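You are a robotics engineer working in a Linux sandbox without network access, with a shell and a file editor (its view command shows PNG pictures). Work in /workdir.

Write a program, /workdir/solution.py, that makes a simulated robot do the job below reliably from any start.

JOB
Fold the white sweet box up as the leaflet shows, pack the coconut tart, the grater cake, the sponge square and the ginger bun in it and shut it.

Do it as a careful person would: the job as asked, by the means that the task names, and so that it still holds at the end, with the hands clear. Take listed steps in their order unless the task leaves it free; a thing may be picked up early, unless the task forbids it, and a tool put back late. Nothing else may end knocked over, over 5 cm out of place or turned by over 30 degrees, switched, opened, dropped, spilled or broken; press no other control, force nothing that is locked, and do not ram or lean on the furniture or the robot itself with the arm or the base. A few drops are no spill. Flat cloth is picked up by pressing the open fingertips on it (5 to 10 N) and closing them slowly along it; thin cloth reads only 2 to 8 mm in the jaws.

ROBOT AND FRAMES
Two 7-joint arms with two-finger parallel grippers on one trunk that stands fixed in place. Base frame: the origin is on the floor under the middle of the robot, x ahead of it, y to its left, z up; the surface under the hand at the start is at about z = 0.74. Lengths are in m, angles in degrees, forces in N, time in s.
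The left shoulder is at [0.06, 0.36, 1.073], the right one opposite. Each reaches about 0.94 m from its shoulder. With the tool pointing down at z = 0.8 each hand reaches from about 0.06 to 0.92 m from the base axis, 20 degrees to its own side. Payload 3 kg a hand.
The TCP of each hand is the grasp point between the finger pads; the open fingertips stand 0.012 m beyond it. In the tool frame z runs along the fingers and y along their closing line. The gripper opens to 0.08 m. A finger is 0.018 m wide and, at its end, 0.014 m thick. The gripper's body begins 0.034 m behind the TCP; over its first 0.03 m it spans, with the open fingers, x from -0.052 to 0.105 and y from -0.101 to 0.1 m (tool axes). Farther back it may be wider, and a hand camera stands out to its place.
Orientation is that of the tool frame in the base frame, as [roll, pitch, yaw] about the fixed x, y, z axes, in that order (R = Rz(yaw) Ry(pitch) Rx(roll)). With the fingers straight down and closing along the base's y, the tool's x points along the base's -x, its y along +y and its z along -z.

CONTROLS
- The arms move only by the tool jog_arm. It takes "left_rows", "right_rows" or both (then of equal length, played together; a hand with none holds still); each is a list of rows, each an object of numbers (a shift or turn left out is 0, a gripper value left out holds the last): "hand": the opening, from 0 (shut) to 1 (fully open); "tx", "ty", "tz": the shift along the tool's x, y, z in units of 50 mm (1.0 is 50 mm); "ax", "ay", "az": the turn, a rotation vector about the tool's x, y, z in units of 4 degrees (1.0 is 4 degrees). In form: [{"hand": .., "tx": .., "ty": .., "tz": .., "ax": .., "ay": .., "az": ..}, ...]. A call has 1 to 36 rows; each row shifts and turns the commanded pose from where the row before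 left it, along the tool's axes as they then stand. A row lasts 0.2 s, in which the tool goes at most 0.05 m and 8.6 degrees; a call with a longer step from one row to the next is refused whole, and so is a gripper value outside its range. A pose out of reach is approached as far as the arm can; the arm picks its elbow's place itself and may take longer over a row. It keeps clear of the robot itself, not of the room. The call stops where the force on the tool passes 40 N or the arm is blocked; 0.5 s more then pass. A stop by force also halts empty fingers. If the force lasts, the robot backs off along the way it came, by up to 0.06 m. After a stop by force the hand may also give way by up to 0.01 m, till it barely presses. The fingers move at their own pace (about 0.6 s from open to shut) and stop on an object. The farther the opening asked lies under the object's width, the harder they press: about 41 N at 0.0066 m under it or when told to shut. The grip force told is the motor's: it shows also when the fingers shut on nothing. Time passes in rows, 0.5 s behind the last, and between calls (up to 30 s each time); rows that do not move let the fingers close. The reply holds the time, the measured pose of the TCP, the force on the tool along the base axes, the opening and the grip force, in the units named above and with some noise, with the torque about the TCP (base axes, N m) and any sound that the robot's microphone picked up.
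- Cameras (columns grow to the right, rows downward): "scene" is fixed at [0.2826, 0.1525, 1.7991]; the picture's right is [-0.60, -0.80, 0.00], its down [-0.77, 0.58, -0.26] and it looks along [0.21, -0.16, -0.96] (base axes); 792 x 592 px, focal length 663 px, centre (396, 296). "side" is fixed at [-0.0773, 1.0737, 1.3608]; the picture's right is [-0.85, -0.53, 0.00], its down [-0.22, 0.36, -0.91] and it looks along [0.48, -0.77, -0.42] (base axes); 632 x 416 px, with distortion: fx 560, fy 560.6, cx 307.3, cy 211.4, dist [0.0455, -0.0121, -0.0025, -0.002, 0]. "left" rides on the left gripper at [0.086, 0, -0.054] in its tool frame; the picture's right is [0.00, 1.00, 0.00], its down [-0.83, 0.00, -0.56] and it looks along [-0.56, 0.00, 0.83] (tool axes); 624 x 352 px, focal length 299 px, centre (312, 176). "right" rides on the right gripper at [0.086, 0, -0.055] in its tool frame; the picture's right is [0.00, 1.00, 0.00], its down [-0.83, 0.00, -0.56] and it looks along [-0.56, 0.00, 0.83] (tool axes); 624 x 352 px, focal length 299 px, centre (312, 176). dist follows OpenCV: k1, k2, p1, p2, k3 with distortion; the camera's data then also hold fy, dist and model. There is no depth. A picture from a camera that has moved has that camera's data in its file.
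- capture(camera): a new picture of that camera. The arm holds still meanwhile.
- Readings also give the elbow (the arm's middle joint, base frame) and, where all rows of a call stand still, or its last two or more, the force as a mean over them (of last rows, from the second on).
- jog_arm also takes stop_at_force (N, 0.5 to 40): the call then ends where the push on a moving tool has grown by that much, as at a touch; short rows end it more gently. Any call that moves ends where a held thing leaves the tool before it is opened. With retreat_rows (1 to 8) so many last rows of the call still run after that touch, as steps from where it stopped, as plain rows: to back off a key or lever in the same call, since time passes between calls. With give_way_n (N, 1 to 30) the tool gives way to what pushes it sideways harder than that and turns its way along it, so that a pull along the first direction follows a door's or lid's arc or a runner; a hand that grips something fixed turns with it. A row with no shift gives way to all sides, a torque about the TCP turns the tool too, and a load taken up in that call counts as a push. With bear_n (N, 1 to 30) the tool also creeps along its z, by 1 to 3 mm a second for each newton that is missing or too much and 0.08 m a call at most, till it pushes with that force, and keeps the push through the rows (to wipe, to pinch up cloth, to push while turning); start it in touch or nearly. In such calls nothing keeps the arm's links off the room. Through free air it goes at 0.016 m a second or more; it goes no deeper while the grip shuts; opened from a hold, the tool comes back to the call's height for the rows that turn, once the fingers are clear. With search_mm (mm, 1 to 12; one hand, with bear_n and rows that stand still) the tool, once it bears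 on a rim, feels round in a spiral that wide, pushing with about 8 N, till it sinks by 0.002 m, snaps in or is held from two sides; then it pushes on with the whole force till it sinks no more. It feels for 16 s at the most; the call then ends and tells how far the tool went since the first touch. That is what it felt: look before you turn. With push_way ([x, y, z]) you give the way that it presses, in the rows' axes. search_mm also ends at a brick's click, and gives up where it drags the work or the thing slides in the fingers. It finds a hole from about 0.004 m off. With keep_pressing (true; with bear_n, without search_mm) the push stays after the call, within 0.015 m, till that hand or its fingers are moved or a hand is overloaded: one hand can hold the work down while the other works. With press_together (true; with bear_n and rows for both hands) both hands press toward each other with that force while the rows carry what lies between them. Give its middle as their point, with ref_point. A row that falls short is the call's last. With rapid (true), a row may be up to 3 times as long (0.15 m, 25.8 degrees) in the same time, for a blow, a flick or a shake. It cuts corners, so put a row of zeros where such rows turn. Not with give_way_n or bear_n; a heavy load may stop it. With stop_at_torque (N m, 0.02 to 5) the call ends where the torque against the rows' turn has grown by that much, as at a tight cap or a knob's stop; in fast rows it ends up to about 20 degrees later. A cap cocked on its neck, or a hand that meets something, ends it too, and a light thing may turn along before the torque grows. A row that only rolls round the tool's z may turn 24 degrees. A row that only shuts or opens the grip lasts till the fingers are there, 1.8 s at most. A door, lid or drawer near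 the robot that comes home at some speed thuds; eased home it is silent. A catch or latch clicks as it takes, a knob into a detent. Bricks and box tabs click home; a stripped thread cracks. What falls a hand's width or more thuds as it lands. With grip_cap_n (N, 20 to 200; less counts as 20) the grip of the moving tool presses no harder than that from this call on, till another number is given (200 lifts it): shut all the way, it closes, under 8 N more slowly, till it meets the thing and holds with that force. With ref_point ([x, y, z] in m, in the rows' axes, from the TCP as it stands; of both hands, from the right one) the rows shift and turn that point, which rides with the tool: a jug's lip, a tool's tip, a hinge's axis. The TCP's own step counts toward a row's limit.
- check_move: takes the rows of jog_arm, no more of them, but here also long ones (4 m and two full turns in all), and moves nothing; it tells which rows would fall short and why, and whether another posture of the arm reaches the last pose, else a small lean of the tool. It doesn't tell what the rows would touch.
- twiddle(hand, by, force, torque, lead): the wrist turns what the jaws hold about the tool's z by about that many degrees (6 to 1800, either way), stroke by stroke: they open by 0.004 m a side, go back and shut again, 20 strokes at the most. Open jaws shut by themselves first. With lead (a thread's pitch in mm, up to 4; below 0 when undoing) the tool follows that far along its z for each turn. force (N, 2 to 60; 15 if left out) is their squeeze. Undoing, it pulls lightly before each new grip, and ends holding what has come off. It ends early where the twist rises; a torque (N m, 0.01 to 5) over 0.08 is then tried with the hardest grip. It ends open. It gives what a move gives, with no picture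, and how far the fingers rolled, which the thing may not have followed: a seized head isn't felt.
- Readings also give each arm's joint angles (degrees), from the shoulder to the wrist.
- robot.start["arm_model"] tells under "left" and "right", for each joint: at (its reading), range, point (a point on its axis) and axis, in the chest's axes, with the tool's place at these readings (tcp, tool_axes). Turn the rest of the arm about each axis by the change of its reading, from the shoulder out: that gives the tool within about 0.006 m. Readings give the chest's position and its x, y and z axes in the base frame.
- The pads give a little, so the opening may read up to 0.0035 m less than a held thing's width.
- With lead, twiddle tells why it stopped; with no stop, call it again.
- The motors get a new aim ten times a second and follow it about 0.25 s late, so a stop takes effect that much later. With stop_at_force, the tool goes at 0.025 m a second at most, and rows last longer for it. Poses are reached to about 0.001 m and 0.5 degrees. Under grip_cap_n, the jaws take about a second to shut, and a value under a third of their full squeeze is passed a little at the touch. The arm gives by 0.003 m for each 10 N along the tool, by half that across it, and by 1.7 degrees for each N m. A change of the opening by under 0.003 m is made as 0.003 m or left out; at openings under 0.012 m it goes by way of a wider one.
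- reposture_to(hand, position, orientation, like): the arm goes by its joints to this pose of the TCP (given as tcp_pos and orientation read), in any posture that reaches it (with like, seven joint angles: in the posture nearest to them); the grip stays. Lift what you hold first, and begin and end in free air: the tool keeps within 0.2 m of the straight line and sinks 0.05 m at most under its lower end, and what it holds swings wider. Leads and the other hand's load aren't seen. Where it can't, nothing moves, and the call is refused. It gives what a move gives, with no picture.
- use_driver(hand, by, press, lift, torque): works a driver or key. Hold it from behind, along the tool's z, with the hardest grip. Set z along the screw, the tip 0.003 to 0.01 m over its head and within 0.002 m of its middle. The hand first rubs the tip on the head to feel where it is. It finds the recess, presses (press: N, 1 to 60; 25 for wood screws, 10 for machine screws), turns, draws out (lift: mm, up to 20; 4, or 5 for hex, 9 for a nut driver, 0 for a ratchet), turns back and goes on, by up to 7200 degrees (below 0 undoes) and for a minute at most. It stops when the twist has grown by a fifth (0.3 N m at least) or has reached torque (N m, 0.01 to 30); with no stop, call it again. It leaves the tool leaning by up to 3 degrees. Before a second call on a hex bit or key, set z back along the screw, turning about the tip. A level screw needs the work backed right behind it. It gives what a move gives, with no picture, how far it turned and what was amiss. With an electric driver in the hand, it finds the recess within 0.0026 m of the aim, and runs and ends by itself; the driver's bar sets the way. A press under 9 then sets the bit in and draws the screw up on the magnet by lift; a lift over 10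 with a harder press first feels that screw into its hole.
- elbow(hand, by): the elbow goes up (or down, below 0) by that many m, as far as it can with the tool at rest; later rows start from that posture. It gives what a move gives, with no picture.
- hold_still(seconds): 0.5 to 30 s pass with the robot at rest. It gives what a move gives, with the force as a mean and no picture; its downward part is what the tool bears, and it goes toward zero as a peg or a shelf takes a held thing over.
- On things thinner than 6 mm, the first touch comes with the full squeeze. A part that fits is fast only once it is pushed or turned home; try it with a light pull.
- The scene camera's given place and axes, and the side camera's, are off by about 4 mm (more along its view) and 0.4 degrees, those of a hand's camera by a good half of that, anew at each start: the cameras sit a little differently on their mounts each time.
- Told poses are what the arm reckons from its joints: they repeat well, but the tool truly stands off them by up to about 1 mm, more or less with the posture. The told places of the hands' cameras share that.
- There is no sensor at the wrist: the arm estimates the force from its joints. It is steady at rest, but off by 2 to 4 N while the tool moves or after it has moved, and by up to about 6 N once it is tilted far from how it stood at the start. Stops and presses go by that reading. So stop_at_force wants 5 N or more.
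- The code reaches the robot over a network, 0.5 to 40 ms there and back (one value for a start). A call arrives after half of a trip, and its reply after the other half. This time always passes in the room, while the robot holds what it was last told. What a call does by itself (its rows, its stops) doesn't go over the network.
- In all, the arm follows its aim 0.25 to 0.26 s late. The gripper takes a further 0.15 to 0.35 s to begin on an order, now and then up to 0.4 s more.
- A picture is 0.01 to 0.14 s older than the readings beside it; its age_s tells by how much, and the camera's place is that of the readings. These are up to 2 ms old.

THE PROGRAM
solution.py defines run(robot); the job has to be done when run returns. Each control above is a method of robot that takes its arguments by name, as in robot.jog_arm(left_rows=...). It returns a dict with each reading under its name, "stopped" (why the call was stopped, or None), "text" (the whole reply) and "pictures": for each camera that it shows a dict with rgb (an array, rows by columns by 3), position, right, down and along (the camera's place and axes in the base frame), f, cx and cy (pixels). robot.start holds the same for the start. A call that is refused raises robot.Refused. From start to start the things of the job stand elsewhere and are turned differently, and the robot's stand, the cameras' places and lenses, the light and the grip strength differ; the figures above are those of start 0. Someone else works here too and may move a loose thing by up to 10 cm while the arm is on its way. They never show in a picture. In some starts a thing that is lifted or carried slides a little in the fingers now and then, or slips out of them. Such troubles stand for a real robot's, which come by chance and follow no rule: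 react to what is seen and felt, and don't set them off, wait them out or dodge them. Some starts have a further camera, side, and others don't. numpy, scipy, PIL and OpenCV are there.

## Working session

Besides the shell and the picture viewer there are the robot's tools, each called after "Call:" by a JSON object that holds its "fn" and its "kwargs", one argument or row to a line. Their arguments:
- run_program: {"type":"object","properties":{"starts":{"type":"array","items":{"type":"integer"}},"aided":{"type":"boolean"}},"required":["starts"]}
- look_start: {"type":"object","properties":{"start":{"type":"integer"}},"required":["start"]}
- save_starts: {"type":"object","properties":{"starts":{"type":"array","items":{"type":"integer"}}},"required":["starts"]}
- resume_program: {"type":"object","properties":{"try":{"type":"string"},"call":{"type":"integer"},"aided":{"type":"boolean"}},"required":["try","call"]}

Start 0 reads:
t: 0.0
left_tcp_pos: [0.5364, 0.18, 1.0297]
left_orientation: [-180.0, 0.0, 180.0]
left_ft_force: [0.0, 0.0, 0.0]
left_ft_torque: [0.0, 0.0, 0.0]
left_width: 0.0801
left_grip_force: 0.1
left_joint angles: [14.5, -3.9, 6.1, 129.6, 0.5, 54.3, 20.3]
left_elbow: [0.116, 0.3359, 1.3941]
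right_tcp_pos: [0.6072, -0.3336, 1.0364]
right_orientation: [180.0, -0.1, -180.0]
right_ft_force: [0.0, 0.0, 0.0]
right_ft_torque: [0.0, 0.0, 0.0]
right_width: 0.0801
right_grip_force: 0.1
right_joint angles: [3.4, 2.1, -0.6, 121.3, 0.0, 56.7, 2.8]
right_elbow: [0.1539, -0.355, 1.3858]
chest position: [-0.0001, -0.0002, 1.0729]
chest axes: [[1.0, -0.0002, 0.0], [0.0002, 1.0, 0.0], [0.0, 0.0, 1.0]]
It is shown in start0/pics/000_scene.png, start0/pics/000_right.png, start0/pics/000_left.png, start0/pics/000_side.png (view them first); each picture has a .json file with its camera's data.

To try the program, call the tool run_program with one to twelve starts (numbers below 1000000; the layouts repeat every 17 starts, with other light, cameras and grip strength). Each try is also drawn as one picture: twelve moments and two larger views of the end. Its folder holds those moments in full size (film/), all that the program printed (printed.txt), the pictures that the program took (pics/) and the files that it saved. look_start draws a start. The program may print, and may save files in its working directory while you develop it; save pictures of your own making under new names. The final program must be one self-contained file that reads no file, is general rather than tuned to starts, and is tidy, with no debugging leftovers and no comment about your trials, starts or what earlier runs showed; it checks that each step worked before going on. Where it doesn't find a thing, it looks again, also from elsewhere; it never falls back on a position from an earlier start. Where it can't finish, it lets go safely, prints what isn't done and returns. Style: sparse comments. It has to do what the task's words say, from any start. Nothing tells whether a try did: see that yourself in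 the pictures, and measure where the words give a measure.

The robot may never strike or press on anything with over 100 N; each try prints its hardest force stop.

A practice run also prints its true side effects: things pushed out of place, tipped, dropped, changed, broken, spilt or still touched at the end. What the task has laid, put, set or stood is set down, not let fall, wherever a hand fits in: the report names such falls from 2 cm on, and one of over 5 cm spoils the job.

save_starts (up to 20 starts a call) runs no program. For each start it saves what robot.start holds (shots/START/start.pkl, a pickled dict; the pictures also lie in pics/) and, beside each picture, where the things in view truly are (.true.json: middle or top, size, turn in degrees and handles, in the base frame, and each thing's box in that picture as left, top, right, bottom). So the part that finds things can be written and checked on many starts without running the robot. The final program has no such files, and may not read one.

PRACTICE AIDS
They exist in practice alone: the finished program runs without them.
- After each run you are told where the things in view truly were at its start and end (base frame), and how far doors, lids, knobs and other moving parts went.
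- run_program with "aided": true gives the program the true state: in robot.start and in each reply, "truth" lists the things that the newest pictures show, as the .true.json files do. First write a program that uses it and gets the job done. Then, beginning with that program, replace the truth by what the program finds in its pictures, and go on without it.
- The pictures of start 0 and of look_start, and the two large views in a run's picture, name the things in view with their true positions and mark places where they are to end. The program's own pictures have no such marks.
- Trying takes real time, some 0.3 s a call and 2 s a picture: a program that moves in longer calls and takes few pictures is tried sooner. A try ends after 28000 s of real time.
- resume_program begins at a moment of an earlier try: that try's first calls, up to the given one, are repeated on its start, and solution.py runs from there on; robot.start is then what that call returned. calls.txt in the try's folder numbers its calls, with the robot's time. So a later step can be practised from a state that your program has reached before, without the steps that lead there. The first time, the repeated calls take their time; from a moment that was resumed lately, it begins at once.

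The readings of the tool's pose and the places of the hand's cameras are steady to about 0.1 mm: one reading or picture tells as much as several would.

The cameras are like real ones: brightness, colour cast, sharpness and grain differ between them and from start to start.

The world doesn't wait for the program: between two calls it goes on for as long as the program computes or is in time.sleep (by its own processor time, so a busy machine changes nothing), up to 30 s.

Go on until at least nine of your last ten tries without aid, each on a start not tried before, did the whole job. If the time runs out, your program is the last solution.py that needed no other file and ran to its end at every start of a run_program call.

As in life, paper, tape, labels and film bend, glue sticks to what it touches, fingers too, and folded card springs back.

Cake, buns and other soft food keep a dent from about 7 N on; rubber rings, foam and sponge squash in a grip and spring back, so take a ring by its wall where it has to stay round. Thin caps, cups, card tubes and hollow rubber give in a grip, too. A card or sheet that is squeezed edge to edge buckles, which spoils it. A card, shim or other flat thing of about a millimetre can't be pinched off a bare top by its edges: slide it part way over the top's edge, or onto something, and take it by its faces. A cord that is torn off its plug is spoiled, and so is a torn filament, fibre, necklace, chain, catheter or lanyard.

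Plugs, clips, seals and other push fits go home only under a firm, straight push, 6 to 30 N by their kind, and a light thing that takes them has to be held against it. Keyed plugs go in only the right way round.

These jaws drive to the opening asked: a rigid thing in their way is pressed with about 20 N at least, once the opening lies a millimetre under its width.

```bash
cd /workdir; ls -laR . | head -50; cat start0/pics/*.json; nproc; free -g; python3 -V
```

```text
.:
total 16
drwxr-xr-x  4 agent agent 4096 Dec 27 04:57 .
drwxr-xr-x 22 root  root  4096 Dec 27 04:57 ..
drwxr-xr-x  2 agent agent 4096 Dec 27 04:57 pics
drwxr-xr-x  3 agent agent 4096 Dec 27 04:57 start0

./pics:
total 8
drwxr-xr-x 2 agent agent 4096 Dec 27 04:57 .
drwxr-xr-x 4 agent agent 4096 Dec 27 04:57 ..

./start0:
total 12
drwxr-xr-x 3 agent agent 4096 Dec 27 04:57 .
drwxr-xr-x 4 agent agent 4096 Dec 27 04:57 ..
drwxr-xr-x 2 agent agent 4096 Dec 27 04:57 pics

./start0/pics:
total 1660
drwxr-xr-x 2 agent agent   4096 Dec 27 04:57 .
drwxr-xr-x 3 agent agent   4096 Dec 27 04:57 ..
-rw-r--r-- 1 agent agent    191 Jan  1  1970 000_left.json
-rw-r--r-- 1 agent agent 269199 Jan  1  1970 000_left.png
-rw-r--r-- 1 agent agent    197 Jan  1  1970 000_right.json
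-rw-r--r-- 1 agent agent 301719 Jan  1  1970 000_right.png
-rw-r--r-- 1 agent agent    199 Jan  1  1970 000_scene.json
-rw-r--r-- 1 agent agent 667595 Jan  1  1970 000_scene.png
-rw-r--r-- 1 agent agent    277 Jan  1  1970 000_side.json
-rw-r--r-- 1 agent agent 431170 Jan  1  1970 000_side.png
{"position": [0.4511, 0.1802, 1.0844], "right": [0.0003, 1.0, 0.0], "down": [0.827, -0.0003, 0.5622], "along": [0.5622, -0.0002, -0.827], "f": 299.1, "cx": 312.0, "cy": 176.0, "age_s": 0.119}{"position": [0.5212, -0.3336, 1.0911], "right": [0.0007, 1.0, 0.0002], "down": [0.8277, -0.0006, 0.5611], "along": [0.5611, -0.0003, -0.8277], "f": 299.1, "cx": 312.0, "cy": 176.0, "age_s": 0.117}{"position": [0.2826, 0.1525, 1.7991], "right": [-0.6034, -0.7974, 0.0], "down": [-0.7692, 0.5821, -0.2637], "along": [0.2102, -0.1591, -0.9646], "f": 663.2, "cx": 396.0, "cy": 296.0, "age_s": 0.106}{"position": [-0.0773, 1.0737, 1.3608], "right": [-0.849, -0.5284, 0.0], "down": [-0.2229, 0.358, -0.9067], "along": [0.4791, -0.7698, -0.4217], "f": 560.0, "cx": 307.3, "cy": 211.4, "fy": 560.6, "dist": [0.0455, -0.0121, -0.0025, -0.002, 0], "model": "radial", "age_s": 0.132}2
               total        used        free      shared  buff/cache   available
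Mem:               3           0           3           0           0           3
Swap:              0           0           0
Python 3.13.15
```

View /workdir/start0/pics/000_scene.png

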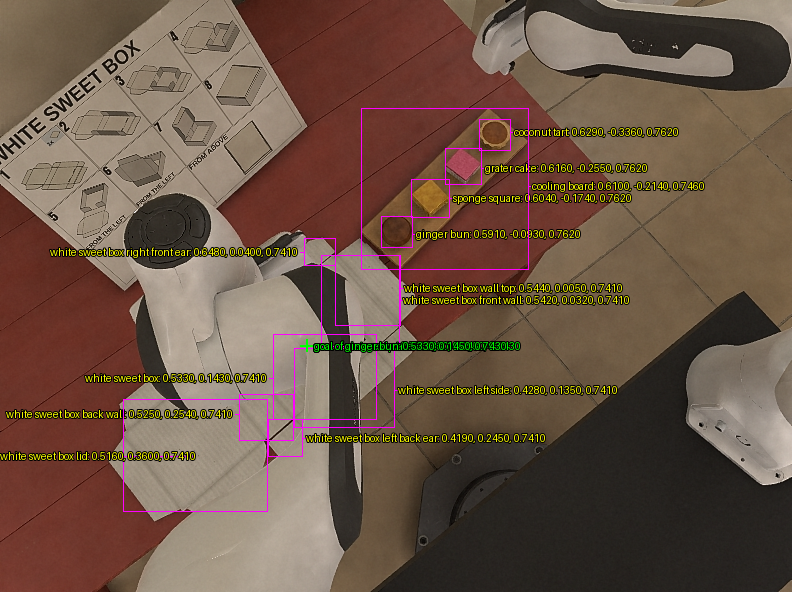

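View /workdir/start0/pics/000_right.png

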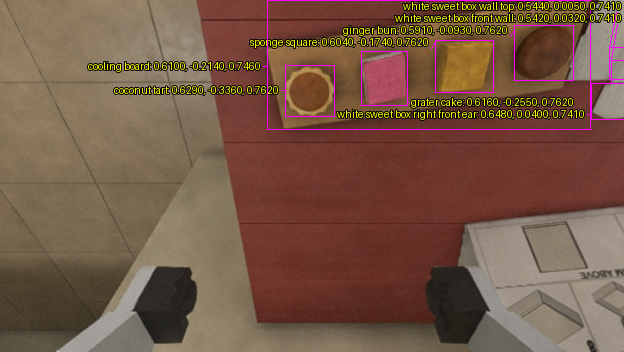

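View /workdir/start0/pics/000_left.png

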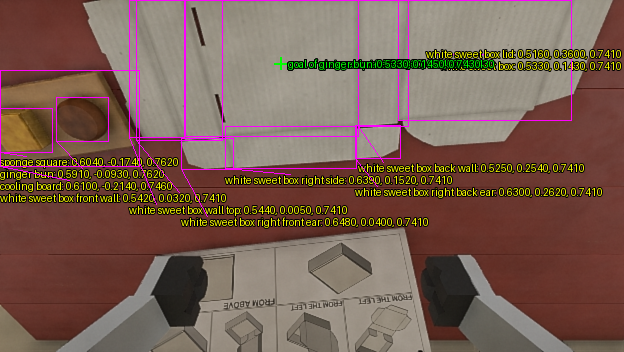

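View /workdir/start0/pics/000_side.png

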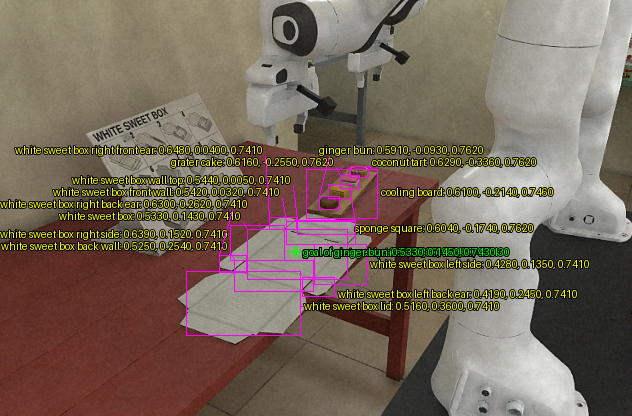

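Call:
{"fn": "save_starts", "kwargs": {
  "starts": [0,1,2,3,4,5,6,7,8,9,10,11,12,13,14,15,16]
}}

```text
shots/0: start.pkl, pics/000_scene.true.json, pics/000_right.true.json, pics/000_left.true.json, pics/000_side.true.json
shots/1: start.pkl, pics/000_scene.true.json, pics/000_right.true.json, pics/000_left.true.json, pics/000_side.true.json
shots/2: start.pkl, pics/000_scene.true.json, pics/000_right.true.json, pics/000_left.true.json, pics/000_side.true.json
shots/3: start.pkl, pics/000_scene.true.json, pics/000_right.true.json, pics/000_left.true.json, pics/000_side.true.json
shots/4: start.pkl, pics/000_scene.true.json, pics/000_right.true.json, pics/000_left.true.json, pics/000_side.true.json
shots/5: start.pkl, pics/000_scene.true.json, pics/000_right.true.json, pics/000_left.true.json, pics/000_side.true.json
shots/6: start.pkl, pics/000_scene.true.json, pics/000_right.true.json, pics/000_left.true.json, pics/000_side.true.json
shots/7: start.pkl, pics/000_scene.true.json, pics/000_right.true.json, pics/000_left.true.json, pics/000_side.true.json
shots/8: start.pkl, pics/000_scene.true.json, pics/000_right.true.json, pics/000_left.true.json, pics/000_side.true.json
shots/9: start.pkl, pics/000_scene.true.json, pics/000_right.true.json, pics/000_left.true.json, pics/000_side.true.json
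shots/10: start.pkl, pics/000_scene.true.json, pics/000_right.true.json, pics/000_left.true.json, pics/000_side.true.json
shots/11: start.pkl, pics/000_scene.true.json, pics/000_right.true.json, pics/000_left.true.json, pics/000_side.true.json
shots/12: start.pkl, pics/000_scene.true.json, pics/000_right.true.json, pics/000_left.true.json, pics/000_side.true.json
shots/13: start.pkl, pics/000_scene.true.json, pics/000_right.true.json, pics/000_left.true.json, pics/000_side.true.json
shots/14: start.pkl, pics/000_scene.true.json, pics/000_right.true.json, pics/000_left.true.json, pics/000_side.true.json
shots/15: start.pkl, pics/000_scene.true.json, pics/000_right.true.json, pics/000_left.true.json, pics/000_side.true.json
shots/16: start.pkl, pics/000_scene.true.json, pics/000_right.true.json, pics/000_left.true.json, pics/000_side.true.json
```

```bash
cd /workdir; ls -R shots/0; cat shots/0/pics/000_scene.true.json; python3 -c "
import pickle
s=pickle.load(open('shots/0/start.pkl','rb'))
for k,v in s.items():
    if k=='pictures':
        for c,p in v.items(): print(c,{a:(b.shape if a=='rgb' else b) for a,b in p.items()})
    else: print(k,repr(v))
"; pip list 2>/dev/null
```

```text
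shots/0:
pics
start.pkl

shots/0/pics:
000_left.json
000_left.png
000_left.true.json
000_right.json
000_right.png
000_right.true.json
000_scene.json
000_scene.png
000_scene.true.json
000_side.json
000_side.png
000_side.true.json
{"time_s": 0.0, "things": [{"name": "white sweet box", "centre": [0.533, 0.143, 0.741], "size": [0.163, 0.173, 0.003], "yaw": 5.0, "tilt": 0, "foot_top_z": [0.74, 0.743], "box": [273, 334, 376, 419]}, {"name": "coconut tart", "centre": [0.629, -0.336, 0.762], "size": [0.052, 0.052, 0.02], "yaw": 9.0, "tilt": 0, "foot_top_z": [0.752, 0.772], "box": [479, 119, 510, 150]}, {"name": "white sweet box inside", "top": [0.533, 0.145, 0.743], "size": [0.136, 0.136], "yaw": 5.0}, {"name": "grater cake", "centre": [0.616, -0.255, 0.762], "size": [0.046, 0.042, 0.02], "yaw": 13.0, "tilt": 0, "foot_top_z": [0.752, 0.772], "box": [445, 148, 481, 184]}, {"name": "sponge square", "centre": [0.604, -0.174, 0.762], "size": [0.047, 0.044, 0.02], "yaw": 4.0, "tilt": 0, "foot_top_z": [0.752, 0.772], "box": [411, 179, 449, 217]}, {"name": "ginger bun", "centre": [0.591, -0.093, 0.762], "size": [0.052, 0.052, 0.02], "yaw": 9.0, "tilt": 0, "foot_top_z": [0.752, 0.772], "box": [381, 216, 412, 247]}, {"name": "white sweet box back wall", "centre": [0.525, 0.254, 0.741], "moves": "turns", "axis": [1.0, 0.08, 0.0], "pivot": [0.527, 0.23, 0.741], "now": -0.0, "shut_open": [90.0, 0.0], "box": [239, 394, 293, 440]}, {"name": "white sweet box right side", "centre": [0.639, 0.152, 0.741], "moves": "turns", "axis": [0.08, -1.0, 0.0], "pivot": [0.615, 0.15, 0.741], "now": 0.0, "shut_open": [90.0, 0.0]}, {"name": "white sweet box left side", "centre": [0.428, 0.135, 0.741], "moves": "turns", "axis": [-0.08, 1.0, 0.0], "pivot": [0.452, 0.137, 0.741], "now": -0.0, "shut_open": [90.0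, 0.0], "box": [294, 348, 394, 427]}, {"name": "white sweet box right back ear", "centre": [0.63, 0.262, 0.741], "handles": [[0.624, 0.283, 0.741]], "moves": "turns", "axis": [1.0, 0.08, 0.0], "pivot": [0.633, 0.235, 0.741], "now": 0.0, "shut_open": [90.0, 0.0]}, {"name": "cooling board", "centre": [0.61, -0.214, 0.746], "size": [0.095, 0.325, 0.012], "yaw": 9.0, "tilt": 0, "foot_top_z": [0.74, 0.752], "box": [361, 108, 528, 269]}, {"name": "white sweet box left back ear", "centre": [0.419, 0.245, 0.741], "handles": [[0.427, 0.267, 0.741]], "moves": "turns", "axis": [1.0, 0.08, 0.0], "pivot": [0.42, 0.218, 0.741], "now": 0.0, "shut_open": [90.0, 0.0], "box": [268, 419, 302, 456]}, {"name": "white sweet box front wall", "centre": [0.542, 0.032, 0.741], "moves": "turns", "axis": [-1.0, -0.08, 0.0], "pivot": [0.54, 0.057, 0.741], "now": -0.0, "shut_open": [90.0, 0.0], "box": [321, 255, 399, 346]}, {"name": "white sweet box wall top", "centre": [0.544, 0.005, 0.741], "moves": "turns", "axis": [-1.0, -0.08, 0.0], "pivot": [0.544, 0.008, 0.741], "now": -0.0, "shut_open": [90.0, 0.0], "box": [335, 255, 400, 325]}, {"name": "white sweet box right front ear", "centre": [0.648, 0.04, 0.741], "handles": [[0.645, 0.017, 0.741]], "moves": "turns", "axis": [-1.0, -0.08, 0.0], "pivot": [0.646, 0.069, 0.741], "now": -0.0, "shut_open": [90.0, 0.0], "box": [304, 238, 335, 265]}, {"name": "white sweet box lid", "centre": [0.516, 0.36, 0.741], "moves": "turns", "axis": [1.0, 0.08, 0.0], "pivot": [0.523, 0.279, 0.741], "now": 0.0, "shut_open": [90.0, 0.0], "box": [123, 399, 267, 511]}]}stopped None
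text 't: 0.0\nleft_tcp_pos: [0.5364, 0.18, 1.0297]\nleft_orientation: [-180.0, 0.0, 180.0]\nleft_ft_force: [0.0, 0.0, 0.0]\nleft_ft_torque: [0.0, 0.0, 0.0]\nleft_width: 0.0801\nleft_grip_force: 0.1\nleft_joint angles: [14.5, -3.9, 6.1, 129.6, 0.5, 54.3, 20.3]\nleft_elbow: [0.116, 0.3359, 1.3941]\nright_tcp_pos: [0.6072, -0.3336, 1.0364]\nright_orientation: [180.0, -0.1, -180.0]\nright_ft_force: [0.0, 0.0, 0.0]\nright_ft_torque: [0.0, 0.0, 0.0]\nright_width: 0.0801\nright_grip_force: 0.1\nright_joint angles: [3.4, 2.1, -0.6, 121.3, 0.0, 56.7, 2.8]\nright_elbow: [0.1539, -0.355, 1.3858]\nchest position: [-0.0001, -0.0002, 1.0729]\nchest axes: [[1.0, -0.0002, 0.0], [0.0002, 1.0, 0.0], [0.0, 0.0, 1.0]]'
t 0.0
left_tcp_pos [0.5364, 0.18, 1.0297]
left_orientation [-180.0, 0.0, 180.0]
left_ft_force [0.0, 0.0, 0.0]
left_ft_torque [0.0, 0.0, 0.0]
left_width 0.0801
left_grip_force 0.1
left_joint angles [14.5, -3.9, 6.1, 129.6, 0.5, 54.3, 20.3]
left_elbow [0.116, 0.3359, 1.3941]
right_tcp_pos [0.6072, -0.3336, 1.0364]
right_orientation [180.0, -0.1, -180.0]
right_ft_force [0.0, 0.0, 0.0]
right_ft_torque [0.0, 0.0, 0.0]
right_width 0.0801
right_grip_force 0.1
right_joint angles [3.4, 2.1, -0.6, 121.3, 0.0, 56.7, 2.8]
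right_elbow [0.1539, -0.355, 1.3858]
chest position [-0.0001, -0.0002, 1.0729]
chest axes [[1.0, -0.0002, 0.0], [0.0002, 1.0, 0.0], [0.0, 0.0, 1.0]]
scene {'position': array([0.2826, 0.1525, 1.7991]), 'right': array([-0.6034, -0.7974,  0.    ]), 'down': array([-0.7692,  0.5821, -0.2637]), 'along': array([ 0.2102, -0.1591, -0.9646]), 'f': 663.2, 'cx': 396.0, 'cy': 296.0, 'age_s': 0.106, 'rgb': (592, 792, 3)}
right {'position': array([ 0.5212, -0.3336,  1.0911]), 'right': array([7.e-04, 1.e+00, 2.e-04]), 'down': array([ 8.277e-01, -6.000e-04,  5.611e-01]), 'along': array([ 5.611e-01, -3.000e-04, -8.277e-01]), 'f': 299.1, 'cx': 312.0, 'cy': 176.0, 'age_s': 0.117, 'rgb': (352, 624, 3)}
left {'position': array([0.4511, 0.1802, 1.0844]), 'right': array([3.e-04, 1.e+00, 0.e+00]), 'down': array([ 8.270e-01, -3.000e-04,  5.622e-01]), 'along': array([ 5.622e-01, -2.000e-04, -8.270e-01]), 'f': 299.1, 'cx': 312.0, 'cy': 176.0, 'age_s': 0.119, 'rgb': (352, 624, 3)}
side {'position': array([-0.0773,  1.0737,  1.3608]), 'right': array([-0.849 , -0.5284,  0.    ]), 'down': array([-0.2229,  0.358 , -0.9067]), 'along': array([ 0.4791, -0.7698, -0.4217]), 'f': 560.0, 'cx': 307.3, 'cy': 211.4, 'fy': 560.6, 'dist': array([ 0.0455, -0.0121, -0.0025, -0.002 ,  0.    ]), 'model': 'radial', 'age_s': 0.132, 'rgb': (416, 632, 3)}
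arm_model {'left': {'at': [14.52, -3.88, 6.11, 129.56, 0.48, 54.26, 20.32], 'range': [[-164.0, 164.0], [-99.0, 99.0], [-164.0, 164.0], [6.0, 174.0], [-164.0, 164.0], [-33.0, 179.0], [-209.0, 119.0]], 'point': [[0.06, 0.36, 0.0], [0.06, 0.36, 0.0], [0.0393, 0.3654, 0.3153], [0.1163, 0.3363, 0.3208], [0.4536, 0.2106, 0.1637], [0.4536, 0.2106, 0.1637], [0.5362, 0.1801, 0.0567]], 'axis': [[0.0, 0.0, -1.0], [0.2507, 0.9681, 0.0], [0.0655, -0.017, -0.9977], [0.3521, 0.9359, 0.0072], [-0.7615, 0.282, 0.5837], [0.3476, 0.9377, 0.0004], [-0.0006, -0.0002, 1.0]], 'slides': [False, False, False, False, False, False, False], 'tcp': [0.5363, 0.1801, -0.0433], 'tool_axes': [[-1.0, 0.0003, -0.0006], [0.0003, 1.0, 0.0002], [0.0006, 0.0002, -1.0]]}, 'right': {'at': [3.42, 2.1, -0.64, 121.25, 0.04, 56.7, 2.79], 'range': [[-164.0, 164.0], [-99.0, 99.0], [-164.0, 164.0], [6.0, 174.0], [-164.0, 164.0], [-33.0, 179.0], [-209.0, 119.0]], 'point': [[0.06, -0.36, 0.0], [0.06, -0.36, 0.0], [0.0716, -0.3593, 0.3158], [0.1539, -0.3553, 0.3128], [0.5196, -0.3376, 0.1705], [0.5196, -0.3376, 0.1705], [0.6074, -0.3334, 0.0634]], 'axis': [[0.0, 0.0, 1.0], [-0.0596, 0.9982, 0.0], [0.0367, 0.0022, 0.9993], [-0.0484, 0.9988, -0.0004], [0.8343, 0.0402, -0.5498], [-0.0481, 0.9988, 0.0001], [-0.0009, 0.0001, -1.0]], 'slides': [False, False, False, False, False, False, False], 'tcp': [0.6073, -0.3334, -0.0366], 'tool_axes': [[-1.0, 0.0006, 0.0009], [0.0006, 1.0, 0.0001], [-0.0009, 0.0001, -1.0]]}}
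```

```bash
cd /workdir; python3 -c "
from PIL import Image
ims=[Image.open(f'shots/{i}/pics/000_scene.png') for i in range(17)]
for k in range(3):
    W=Image.new('RGB',(792*3,592*2))
    for j,im in enumerate(ims[k*6:k*6+6]):
        W.paste(im,((j%3)*792,(j//3)*592))
    W.save(f'/tmp/m{k}.png')
"; python3 -c "
import json,glob
for i in range(17):
    d={}
    for f in glob.glob(f'/workdir/shots/{i}/pics/*.true.json'):
        for t in json.load(open(f))['things']: d[t['name']]=t
    print(i)
    for n,t in d.items():
        if 'size' in t: print('   ',n,t.get('centre',t.get('top')),t['size'],t['yaw'])
    print('   ',[n.replace('white sweet box ','') for n,t in d.items() if 'size' not in t])
"; python3 -m pip list 2>/dev/null; which gcc g++ cc; python3 -c "import mujoco"
```

```text
0
    white sweet box [0.533, 0.143, 0.741] [0.163, 0.173, 0.003] 5.0
    coconut tart [0.629, -0.336, 0.762] [0.052, 0.052, 0.02] 9.0
    white sweet box inside [0.533, 0.145, 0.743] [0.136, 0.136] 5.0
    grater cake [0.616, -0.255, 0.762] [0.046, 0.042, 0.02] 13.0
    sponge square [0.604, -0.174, 0.762] [0.047, 0.044, 0.02] 4.0
    ginger bun [0.591, -0.093, 0.762] [0.052, 0.052, 0.02] 9.0
    cooling board [0.61, -0.214, 0.746] [0.095, 0.325, 0.012] 9.0
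    ['back wall', 'right side', 'left side', 'right back ear', 'left back ear', 'front wall', 'wall top', 'right front ear', 'lid']
1
    white sweet box [0.382, 0.224, 0.741] [0.163, 0.173, 0.003] -16.0
    coconut tart [0.568, -0.017, 0.762] [0.052, 0.052, 0.02] -162.0
    white sweet box inside [0.383, 0.226, 0.743] [0.136, 0.136] -16.0
    grater cake [0.593, -0.095, 0.762] [0.046, 0.042, 0.02] -158.0
    sponge square [0.619, -0.173, 0.762] [0.047, 0.044, 0.02] -167.0
    ginger bun [0.644, -0.251, 0.762] [0.052, 0.052, 0.02] -162.0
    leaflet [0.752, 0.352, 0.873] [0.42, 0.193, 0.265] -87.0
    cooling board [0.606, -0.134, 0.746] [0.095, 0.325, 0.012] -162.0
    ['right back ear', 'right lid wing', 'right side', 'back wall', 'lid', 'lid flap', 'right front ear', 'left lid wing']
2
    white sweet box [0.517, 0.191, 0.741] [0.163, 0.173, 0.003] 50.0
    coconut tart [0.457, -0.146, 0.762] [0.052, 0.052, 0.02] -87.0
    white sweet box inside [0.516, 0.192, 0.743] [0.136, 0.136] 50.0
    grater cake [0.539, -0.142, 0.762] [0.046, 0.042, 0.02] -83.0
    sponge square [0.621, -0.139, 0.762] [0.047, 0.044, 0.02] -92.0
    ginger bun [0.703, -0.135, 0.762] [0.052, 0.052, 0.02] -87.0
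    cooling board [0.58, -0.14, 0.746] [0.095, 0.325, 0.012] -87.0
    leaflet [0.865, 0.16, 0.873] [0.42, 0.193, 0.265] -100.0
    ['right side', 'right front ear', 'right back ear', 'left front ear', 'front wall', 'back wall', 'wall top', 'inner wall']
3
    white sweet box [0.5, 0.208, 0.741] [0.163, 0.173, 0.003] -7.0
    coconut tart [0.635, -0.133, 0.762] [0.052, 0.052, 0.02] 162.0
    white sweet box inside [0.501, 0.21, 0.743] [0.136, 0.136] -7.0
    grater cake [0.609, -0.211, 0.762] [0.046, 0.042, 0.02] 166.0
    sponge square [0.583, -0.288, 0.762] [0.047, 0.044, 0.02] 157.0
    ginger bun [0.557, -0.366, 0.762] [0.052, 0.052, 0.02] 162.0
    cooling board [0.596, -0.249, 0.746] [0.095, 0.325, 0.012] 162.0
    leaflet [0.872, 0.054, 0.873] [0.42, 0.193, 0.265] -83.0
    ['right side', 'right back ear', 'right front ear', 'back wall', 'front wall', 'wall top', 'right lid wing', 'inner wall']
4
    white sweet box [0.65, 0.253, 0.741] [0.163, 0.173, 0.003] 14.0
    coconut tart [0.616, -0.118, 0.762] [0.052, 0.052, 0.02] 177.0
    white sweet box inside [0.65, 0.254, 0.743] [0.136, 0.136] 14.0
    grater cake [0.612, -0.2, 0.762] [0.046, 0.042, 0.02] -179.0
    sponge square [0.607, -0.282, 0.762] [0.047, 0.044, 0.02] 172.0
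    ginger bun [0.602, -0.364, 0.762] [0.052, 0.052, 0.02] 177.0
    cooling board [0.609, -0.241, 0.746] [0.095, 0.325, 0.012] 177.0
    ['left front ear', 'left side', 'front wall', 'wall top', 'inner wall', 'left back ear', 'right front ear', 'back wall', 'right side']
5
    white sweet box [0.615, 0.233, 0.741] [0.163, 0.173, 0.003] -31.0
    coconut tart [0.789, -0.263, 0.762] [0.052, 0.052, 0.02] 23.0
    white sweet box inside [0.616, 0.235, 0.743] [0.136, 0.136] -31.0
    grater cake [0.757, -0.187, 0.762] [0.046, 0.042, 0.02] 27.0
    sponge square [0.725, -0.112, 0.762] [0.047, 0.044, 0.02] 18.0
    ginger bun [0.693, -0.036, 0.762] [0.052, 0.052, 0.02] 23.0
    ['back wall', 'right side', 'right back ear', 'left side', 'left back ear', 'front wall', 'lid', 'wall top', 'right front ear', 'left front ear']
6
    white sweet box [0.603, 0.341, 0.741] [0.163, 0.173, 0.003] 6.0
    coconut tart [0.766, 0.051, 0.762] [0.052, 0.052, 0.02] 108.0
    white sweet box inside [0.603, 0.343, 0.743] [0.136, 0.136] 6.0
    grater cake [0.688, 0.025, 0.762] [0.046, 0.042, 0.02] 112.0
    sponge square [0.61, 0.0, 0.762] [0.047, 0.044, 0.02] 103.0
    ginger bun [0.532, -0.026, 0.762] [0.052, 0.052, 0.02] 108.0
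    cooling board [0.649, 0.013, 0.746] [0.095, 0.325, 0.012] 108.0
    ['left side', 'left back ear', 'left front ear', 'back wall', 'front wall', 'wall top', 'inner wall', 'left lid wing', 'right side']
7
    white sweet box [0.593, 0.156, 0.741] [0.163, 0.173, 0.003] 24.0
    coconut tart [0.559, -0.189, 0.762] [0.052, 0.052, 0.02] -154.0
    white sweet box inside [0.592, 0.157, 0.743] [0.136, 0.136] 24.0
    grater cake [0.594, -0.263, 0.762] [0.046, 0.042, 0.02] -150.0
    sponge square [0.63, -0.337, 0.762] [0.047, 0.044, 0.02] -159.0
    ginger bun [0.665, -0.411, 0.762] [0.052, 0.052, 0.02] -154.0
    cooling board [0.612, -0.3, 0.746] [0.095, 0.325, 0.012] -154.0
    leaflet [0.87, 0.169, 0.873] [0.42, 0.193, 0.265] -83.0
    ['front wall', 'wall top', 'right side', 'right front ear', 'inner wall', 'left side', 'left front ear', 'back wall']
8
    white sweet box [0.594, 0.172, 0.741] [0.163, 0.173, 0.003] 26.0
    coconut tart [0.608, -0.134, 0.762] [0.052, 0.052, 0.02] -78.0
    white sweet box inside [0.594, 0.174, 0.743] [0.136, 0.136] 26.0
    grater cake [0.688, -0.117, 0.762] [0.046, 0.042, 0.02] -74.0
    sponge square [0.768, -0.1, 0.762] [0.047, 0.044, 0.02] -83.0
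    ginger bun [0.848, -0.082, 0.762] [0.052, 0.052, 0.02] -78.0
    cooling board [0.728, -0.108, 0.746] [0.095, 0.325, 0.012] -78.0
    ['right back ear', 'back wall', 'right lid wing', 'lid', 'right side', 'left back ear', 'left lid wing', 'left side', 'lid flap']
9
    white sweet box [0.636, 0.156, 0.741] [0.163, 0.173, 0.003] 10.0
    coconut tart [0.817, -0.267, 0.762] [0.052, 0.052, 0.02] 109.0
    white sweet box inside [0.636, 0.158, 0.743] [0.136, 0.136] 10.0
    grater cake [0.74, -0.294, 0.762] [0.046, 0.042, 0.02] 113.0
    sponge square [0.662, -0.321, 0.762] [0.047, 0.044, 0.02] 104.0
    ginger bun [0.585, -0.348, 0.762] [0.052, 0.052, 0.02] 109.0
    ['back wall', 'right back ear', 'right side', 'left back ear', 'left side', 'lid', 'right lid wing', 'front wall', 'right front ear', 'left lid wing']
10
    white sweet box [0.635, 0.219, 0.741] [0.163, 0.173, 0.003] 5.0
    coconut tart [0.633, -0.254, 0.762] [0.052, 0.052, 0.02] -23.0
    white sweet box inside [0.635, 0.22, 0.743] [0.136, 0.136] 5.0
    grater cake [0.665, -0.178, 0.762] [0.046, 0.042, 0.02] -19.0
    sponge square [0.698, -0.103, 0.762] [0.047, 0.044, 0.02] -28.0
    ginger bun [0.73, -0.027, 0.762] [0.052, 0.052, 0.02] -23.0
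    ['left side', 'left back ear', 'back wall', 'left front ear', 'front wall', 'right side', 'left lid wing', 'wall top', 'right back ear', 'lid']
11
    white sweet box [0.574, 0.115, 0.741] [0.163, 0.173, 0.003] 11.0
    coconut tart [0.527, -0.385, 0.762] [0.052, 0.052, 0.02] -12.0
    white sweet box inside [0.573, 0.116, 0.743] [0.136, 0.136] 11.0
    grater cake [0.544, -0.305, 0.762] [0.046, 0.042, 0.02] -8.0
    sponge square [0.562, -0.225, 0.762] [0.047, 0.044, 0.02] -17.0
    ginger bun [0.579, -0.145, 0.762] [0.052, 0.052, 0.02] -12.0
    cooling board [0.553, -0.265, 0.746] [0.095, 0.325, 0.012] -12.0
    ['left side', 'left front ear', 'left back ear', 'front wall', 'wall top', 'inner wall', 'back wall', 'left lid wing', 'right side']
12
    white sweet box [0.57, 0.195, 0.741] [0.163, 0.173, 0.003] 19.0
    coconut tart [0.632, -0.202, 0.762] [0.052, 0.052, 0.02] 55.0
    white sweet box inside [0.569, 0.197, 0.743] [0.136, 0.136] 19.0
    grater cake [0.565, -0.155, 0.762] [0.046, 0.042, 0.02] 59.0
    sponge square [0.498, -0.108, 0.762] [0.047, 0.044, 0.02] 50.0
    ginger bun [0.43, -0.061, 0.762] [0.052, 0.052, 0.02] 55.0
    ['back wall', 'right side', 'right back ear', 'left side', 'front wall', 'left back ear', 'right front ear', 'wall top', 'left front ear', 'lid']
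13
    white sweet box [0.597, 0.219, 0.741] [0.163, 0.173, 0.003] 11.0
    coconut tart [0.592, -0.166, 0.762] [0.052, 0.052, 0.02] -83.0
    white sweet box inside [0.597, 0.22, 0.743] [0.136, 0.136] 11.0
    grater cake [0.674, -0.156, 0.762] [0.046, 0.042, 0.02] -79.0
    sponge square [0.755, -0.147, 0.762] [0.047, 0.044, 0.02] -88.0
    ginger bun [0.837, -0.137, 0.762] [0.052, 0.052, 0.02] -83.0
    cooling board [0.715, -0.152, 0.746] [0.095, 0.325, 0.012] -83.0
    ['left side', 'left back ear', 'back wall', 'left front ear', 'left lid wing', 'front wall', 'inner wall', 'wall top', 'lid']
14
    white sweet box [0.564, 0.172, 0.741] [0.163, 0.173, 0.003] 41.0
    coconut tart [0.489, -0.227, 0.762] [0.052, 0.052, 0.02] -61.0
    white sweet box inside [0.563, 0.173, 0.743] [0.136, 0.136] 41.0
    grater cake [0.561, -0.188, 0.762] [0.046, 0.042, 0.02] -57.0
    sponge square [0.633, -0.148, 0.762] [0.047, 0.044, 0.02] -66.0
    ginger bun [0.705, -0.108, 0.762] [0.052, 0.052, 0.02] -61.0
    cooling board [0.597, -0.168, 0.746] [0.095, 0.325, 0.012] -61.0
    leaflet [0.892, 0.222, 0.873] [0.42, 0.193, 0.265] -89.0
    ['right front ear', 'front wall', 'right side', 'wall top', 'inner wall', 'left front ear', 'left side', 'right back ear']
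15
    white sweet box [0.601, 0.178, 0.741] [0.163, 0.173, 0.003] -2.0
    coconut tart [0.558, -0.089, 0.762] [0.052, 0.052, 0.02] -103.0
    white sweet box inside [0.601, 0.18, 0.743] [0.136, 0.136] -2.0
    grater cake [0.638, -0.107, 0.762] [0.046, 0.042, 0.02] -99.0
    sponge square [0.718, -0.125, 0.762] [0.047, 0.044, 0.02] -108.0
    ginger bun [0.798, -0.143, 0.762] [0.052, 0.052, 0.02] -103.0
    cooling board [0.678, -0.116, 0.746] [0.095, 0.325, 0.012] -103.0
    ['left side', 'left front ear', 'left back ear', 'front wall', 'back wall', 'wall top', 'inner wall', 'right side', 'left lid wing']
16
    white sweet box [0.609, 0.234, 0.741] [0.163, 0.173, 0.003] -19.0
    coconut tart [0.732, -0.286, 0.762] [0.052, 0.052, 0.02] -14.0
    white sweet box inside [0.61, 0.236, 0.743] [0.136, 0.136] -19.0
    grater cake [0.752, -0.207, 0.762] [0.046, 0.042, 0.02] -10.0
    sponge square [0.772, -0.127, 0.762] [0.047, 0.044, 0.02] -19.0
    ginger bun [0.792, -0.048, 0.762] [0.052, 0.052, 0.02] -14.0
    ['left front ear', 'front wall', 'wall top', 'left side', 'inner wall', 'right front ear', 'left back ear', 'right side', 'back wall', 'right back ear']which: no gcc in (/usr/local/sbin:/usr/local/bin:/usr/sbin:/usr/bin:/sbin:/bin)
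which: no g++ in (/usr/local/sbin:/usr/local/bin:/usr/sbin:/usr/bin:/sbin:/bin)
which: no cc in (/usr/local/sbin:/usr/local/bin:/usr/sbin:/usr/bin:/sbin:/bin)
```

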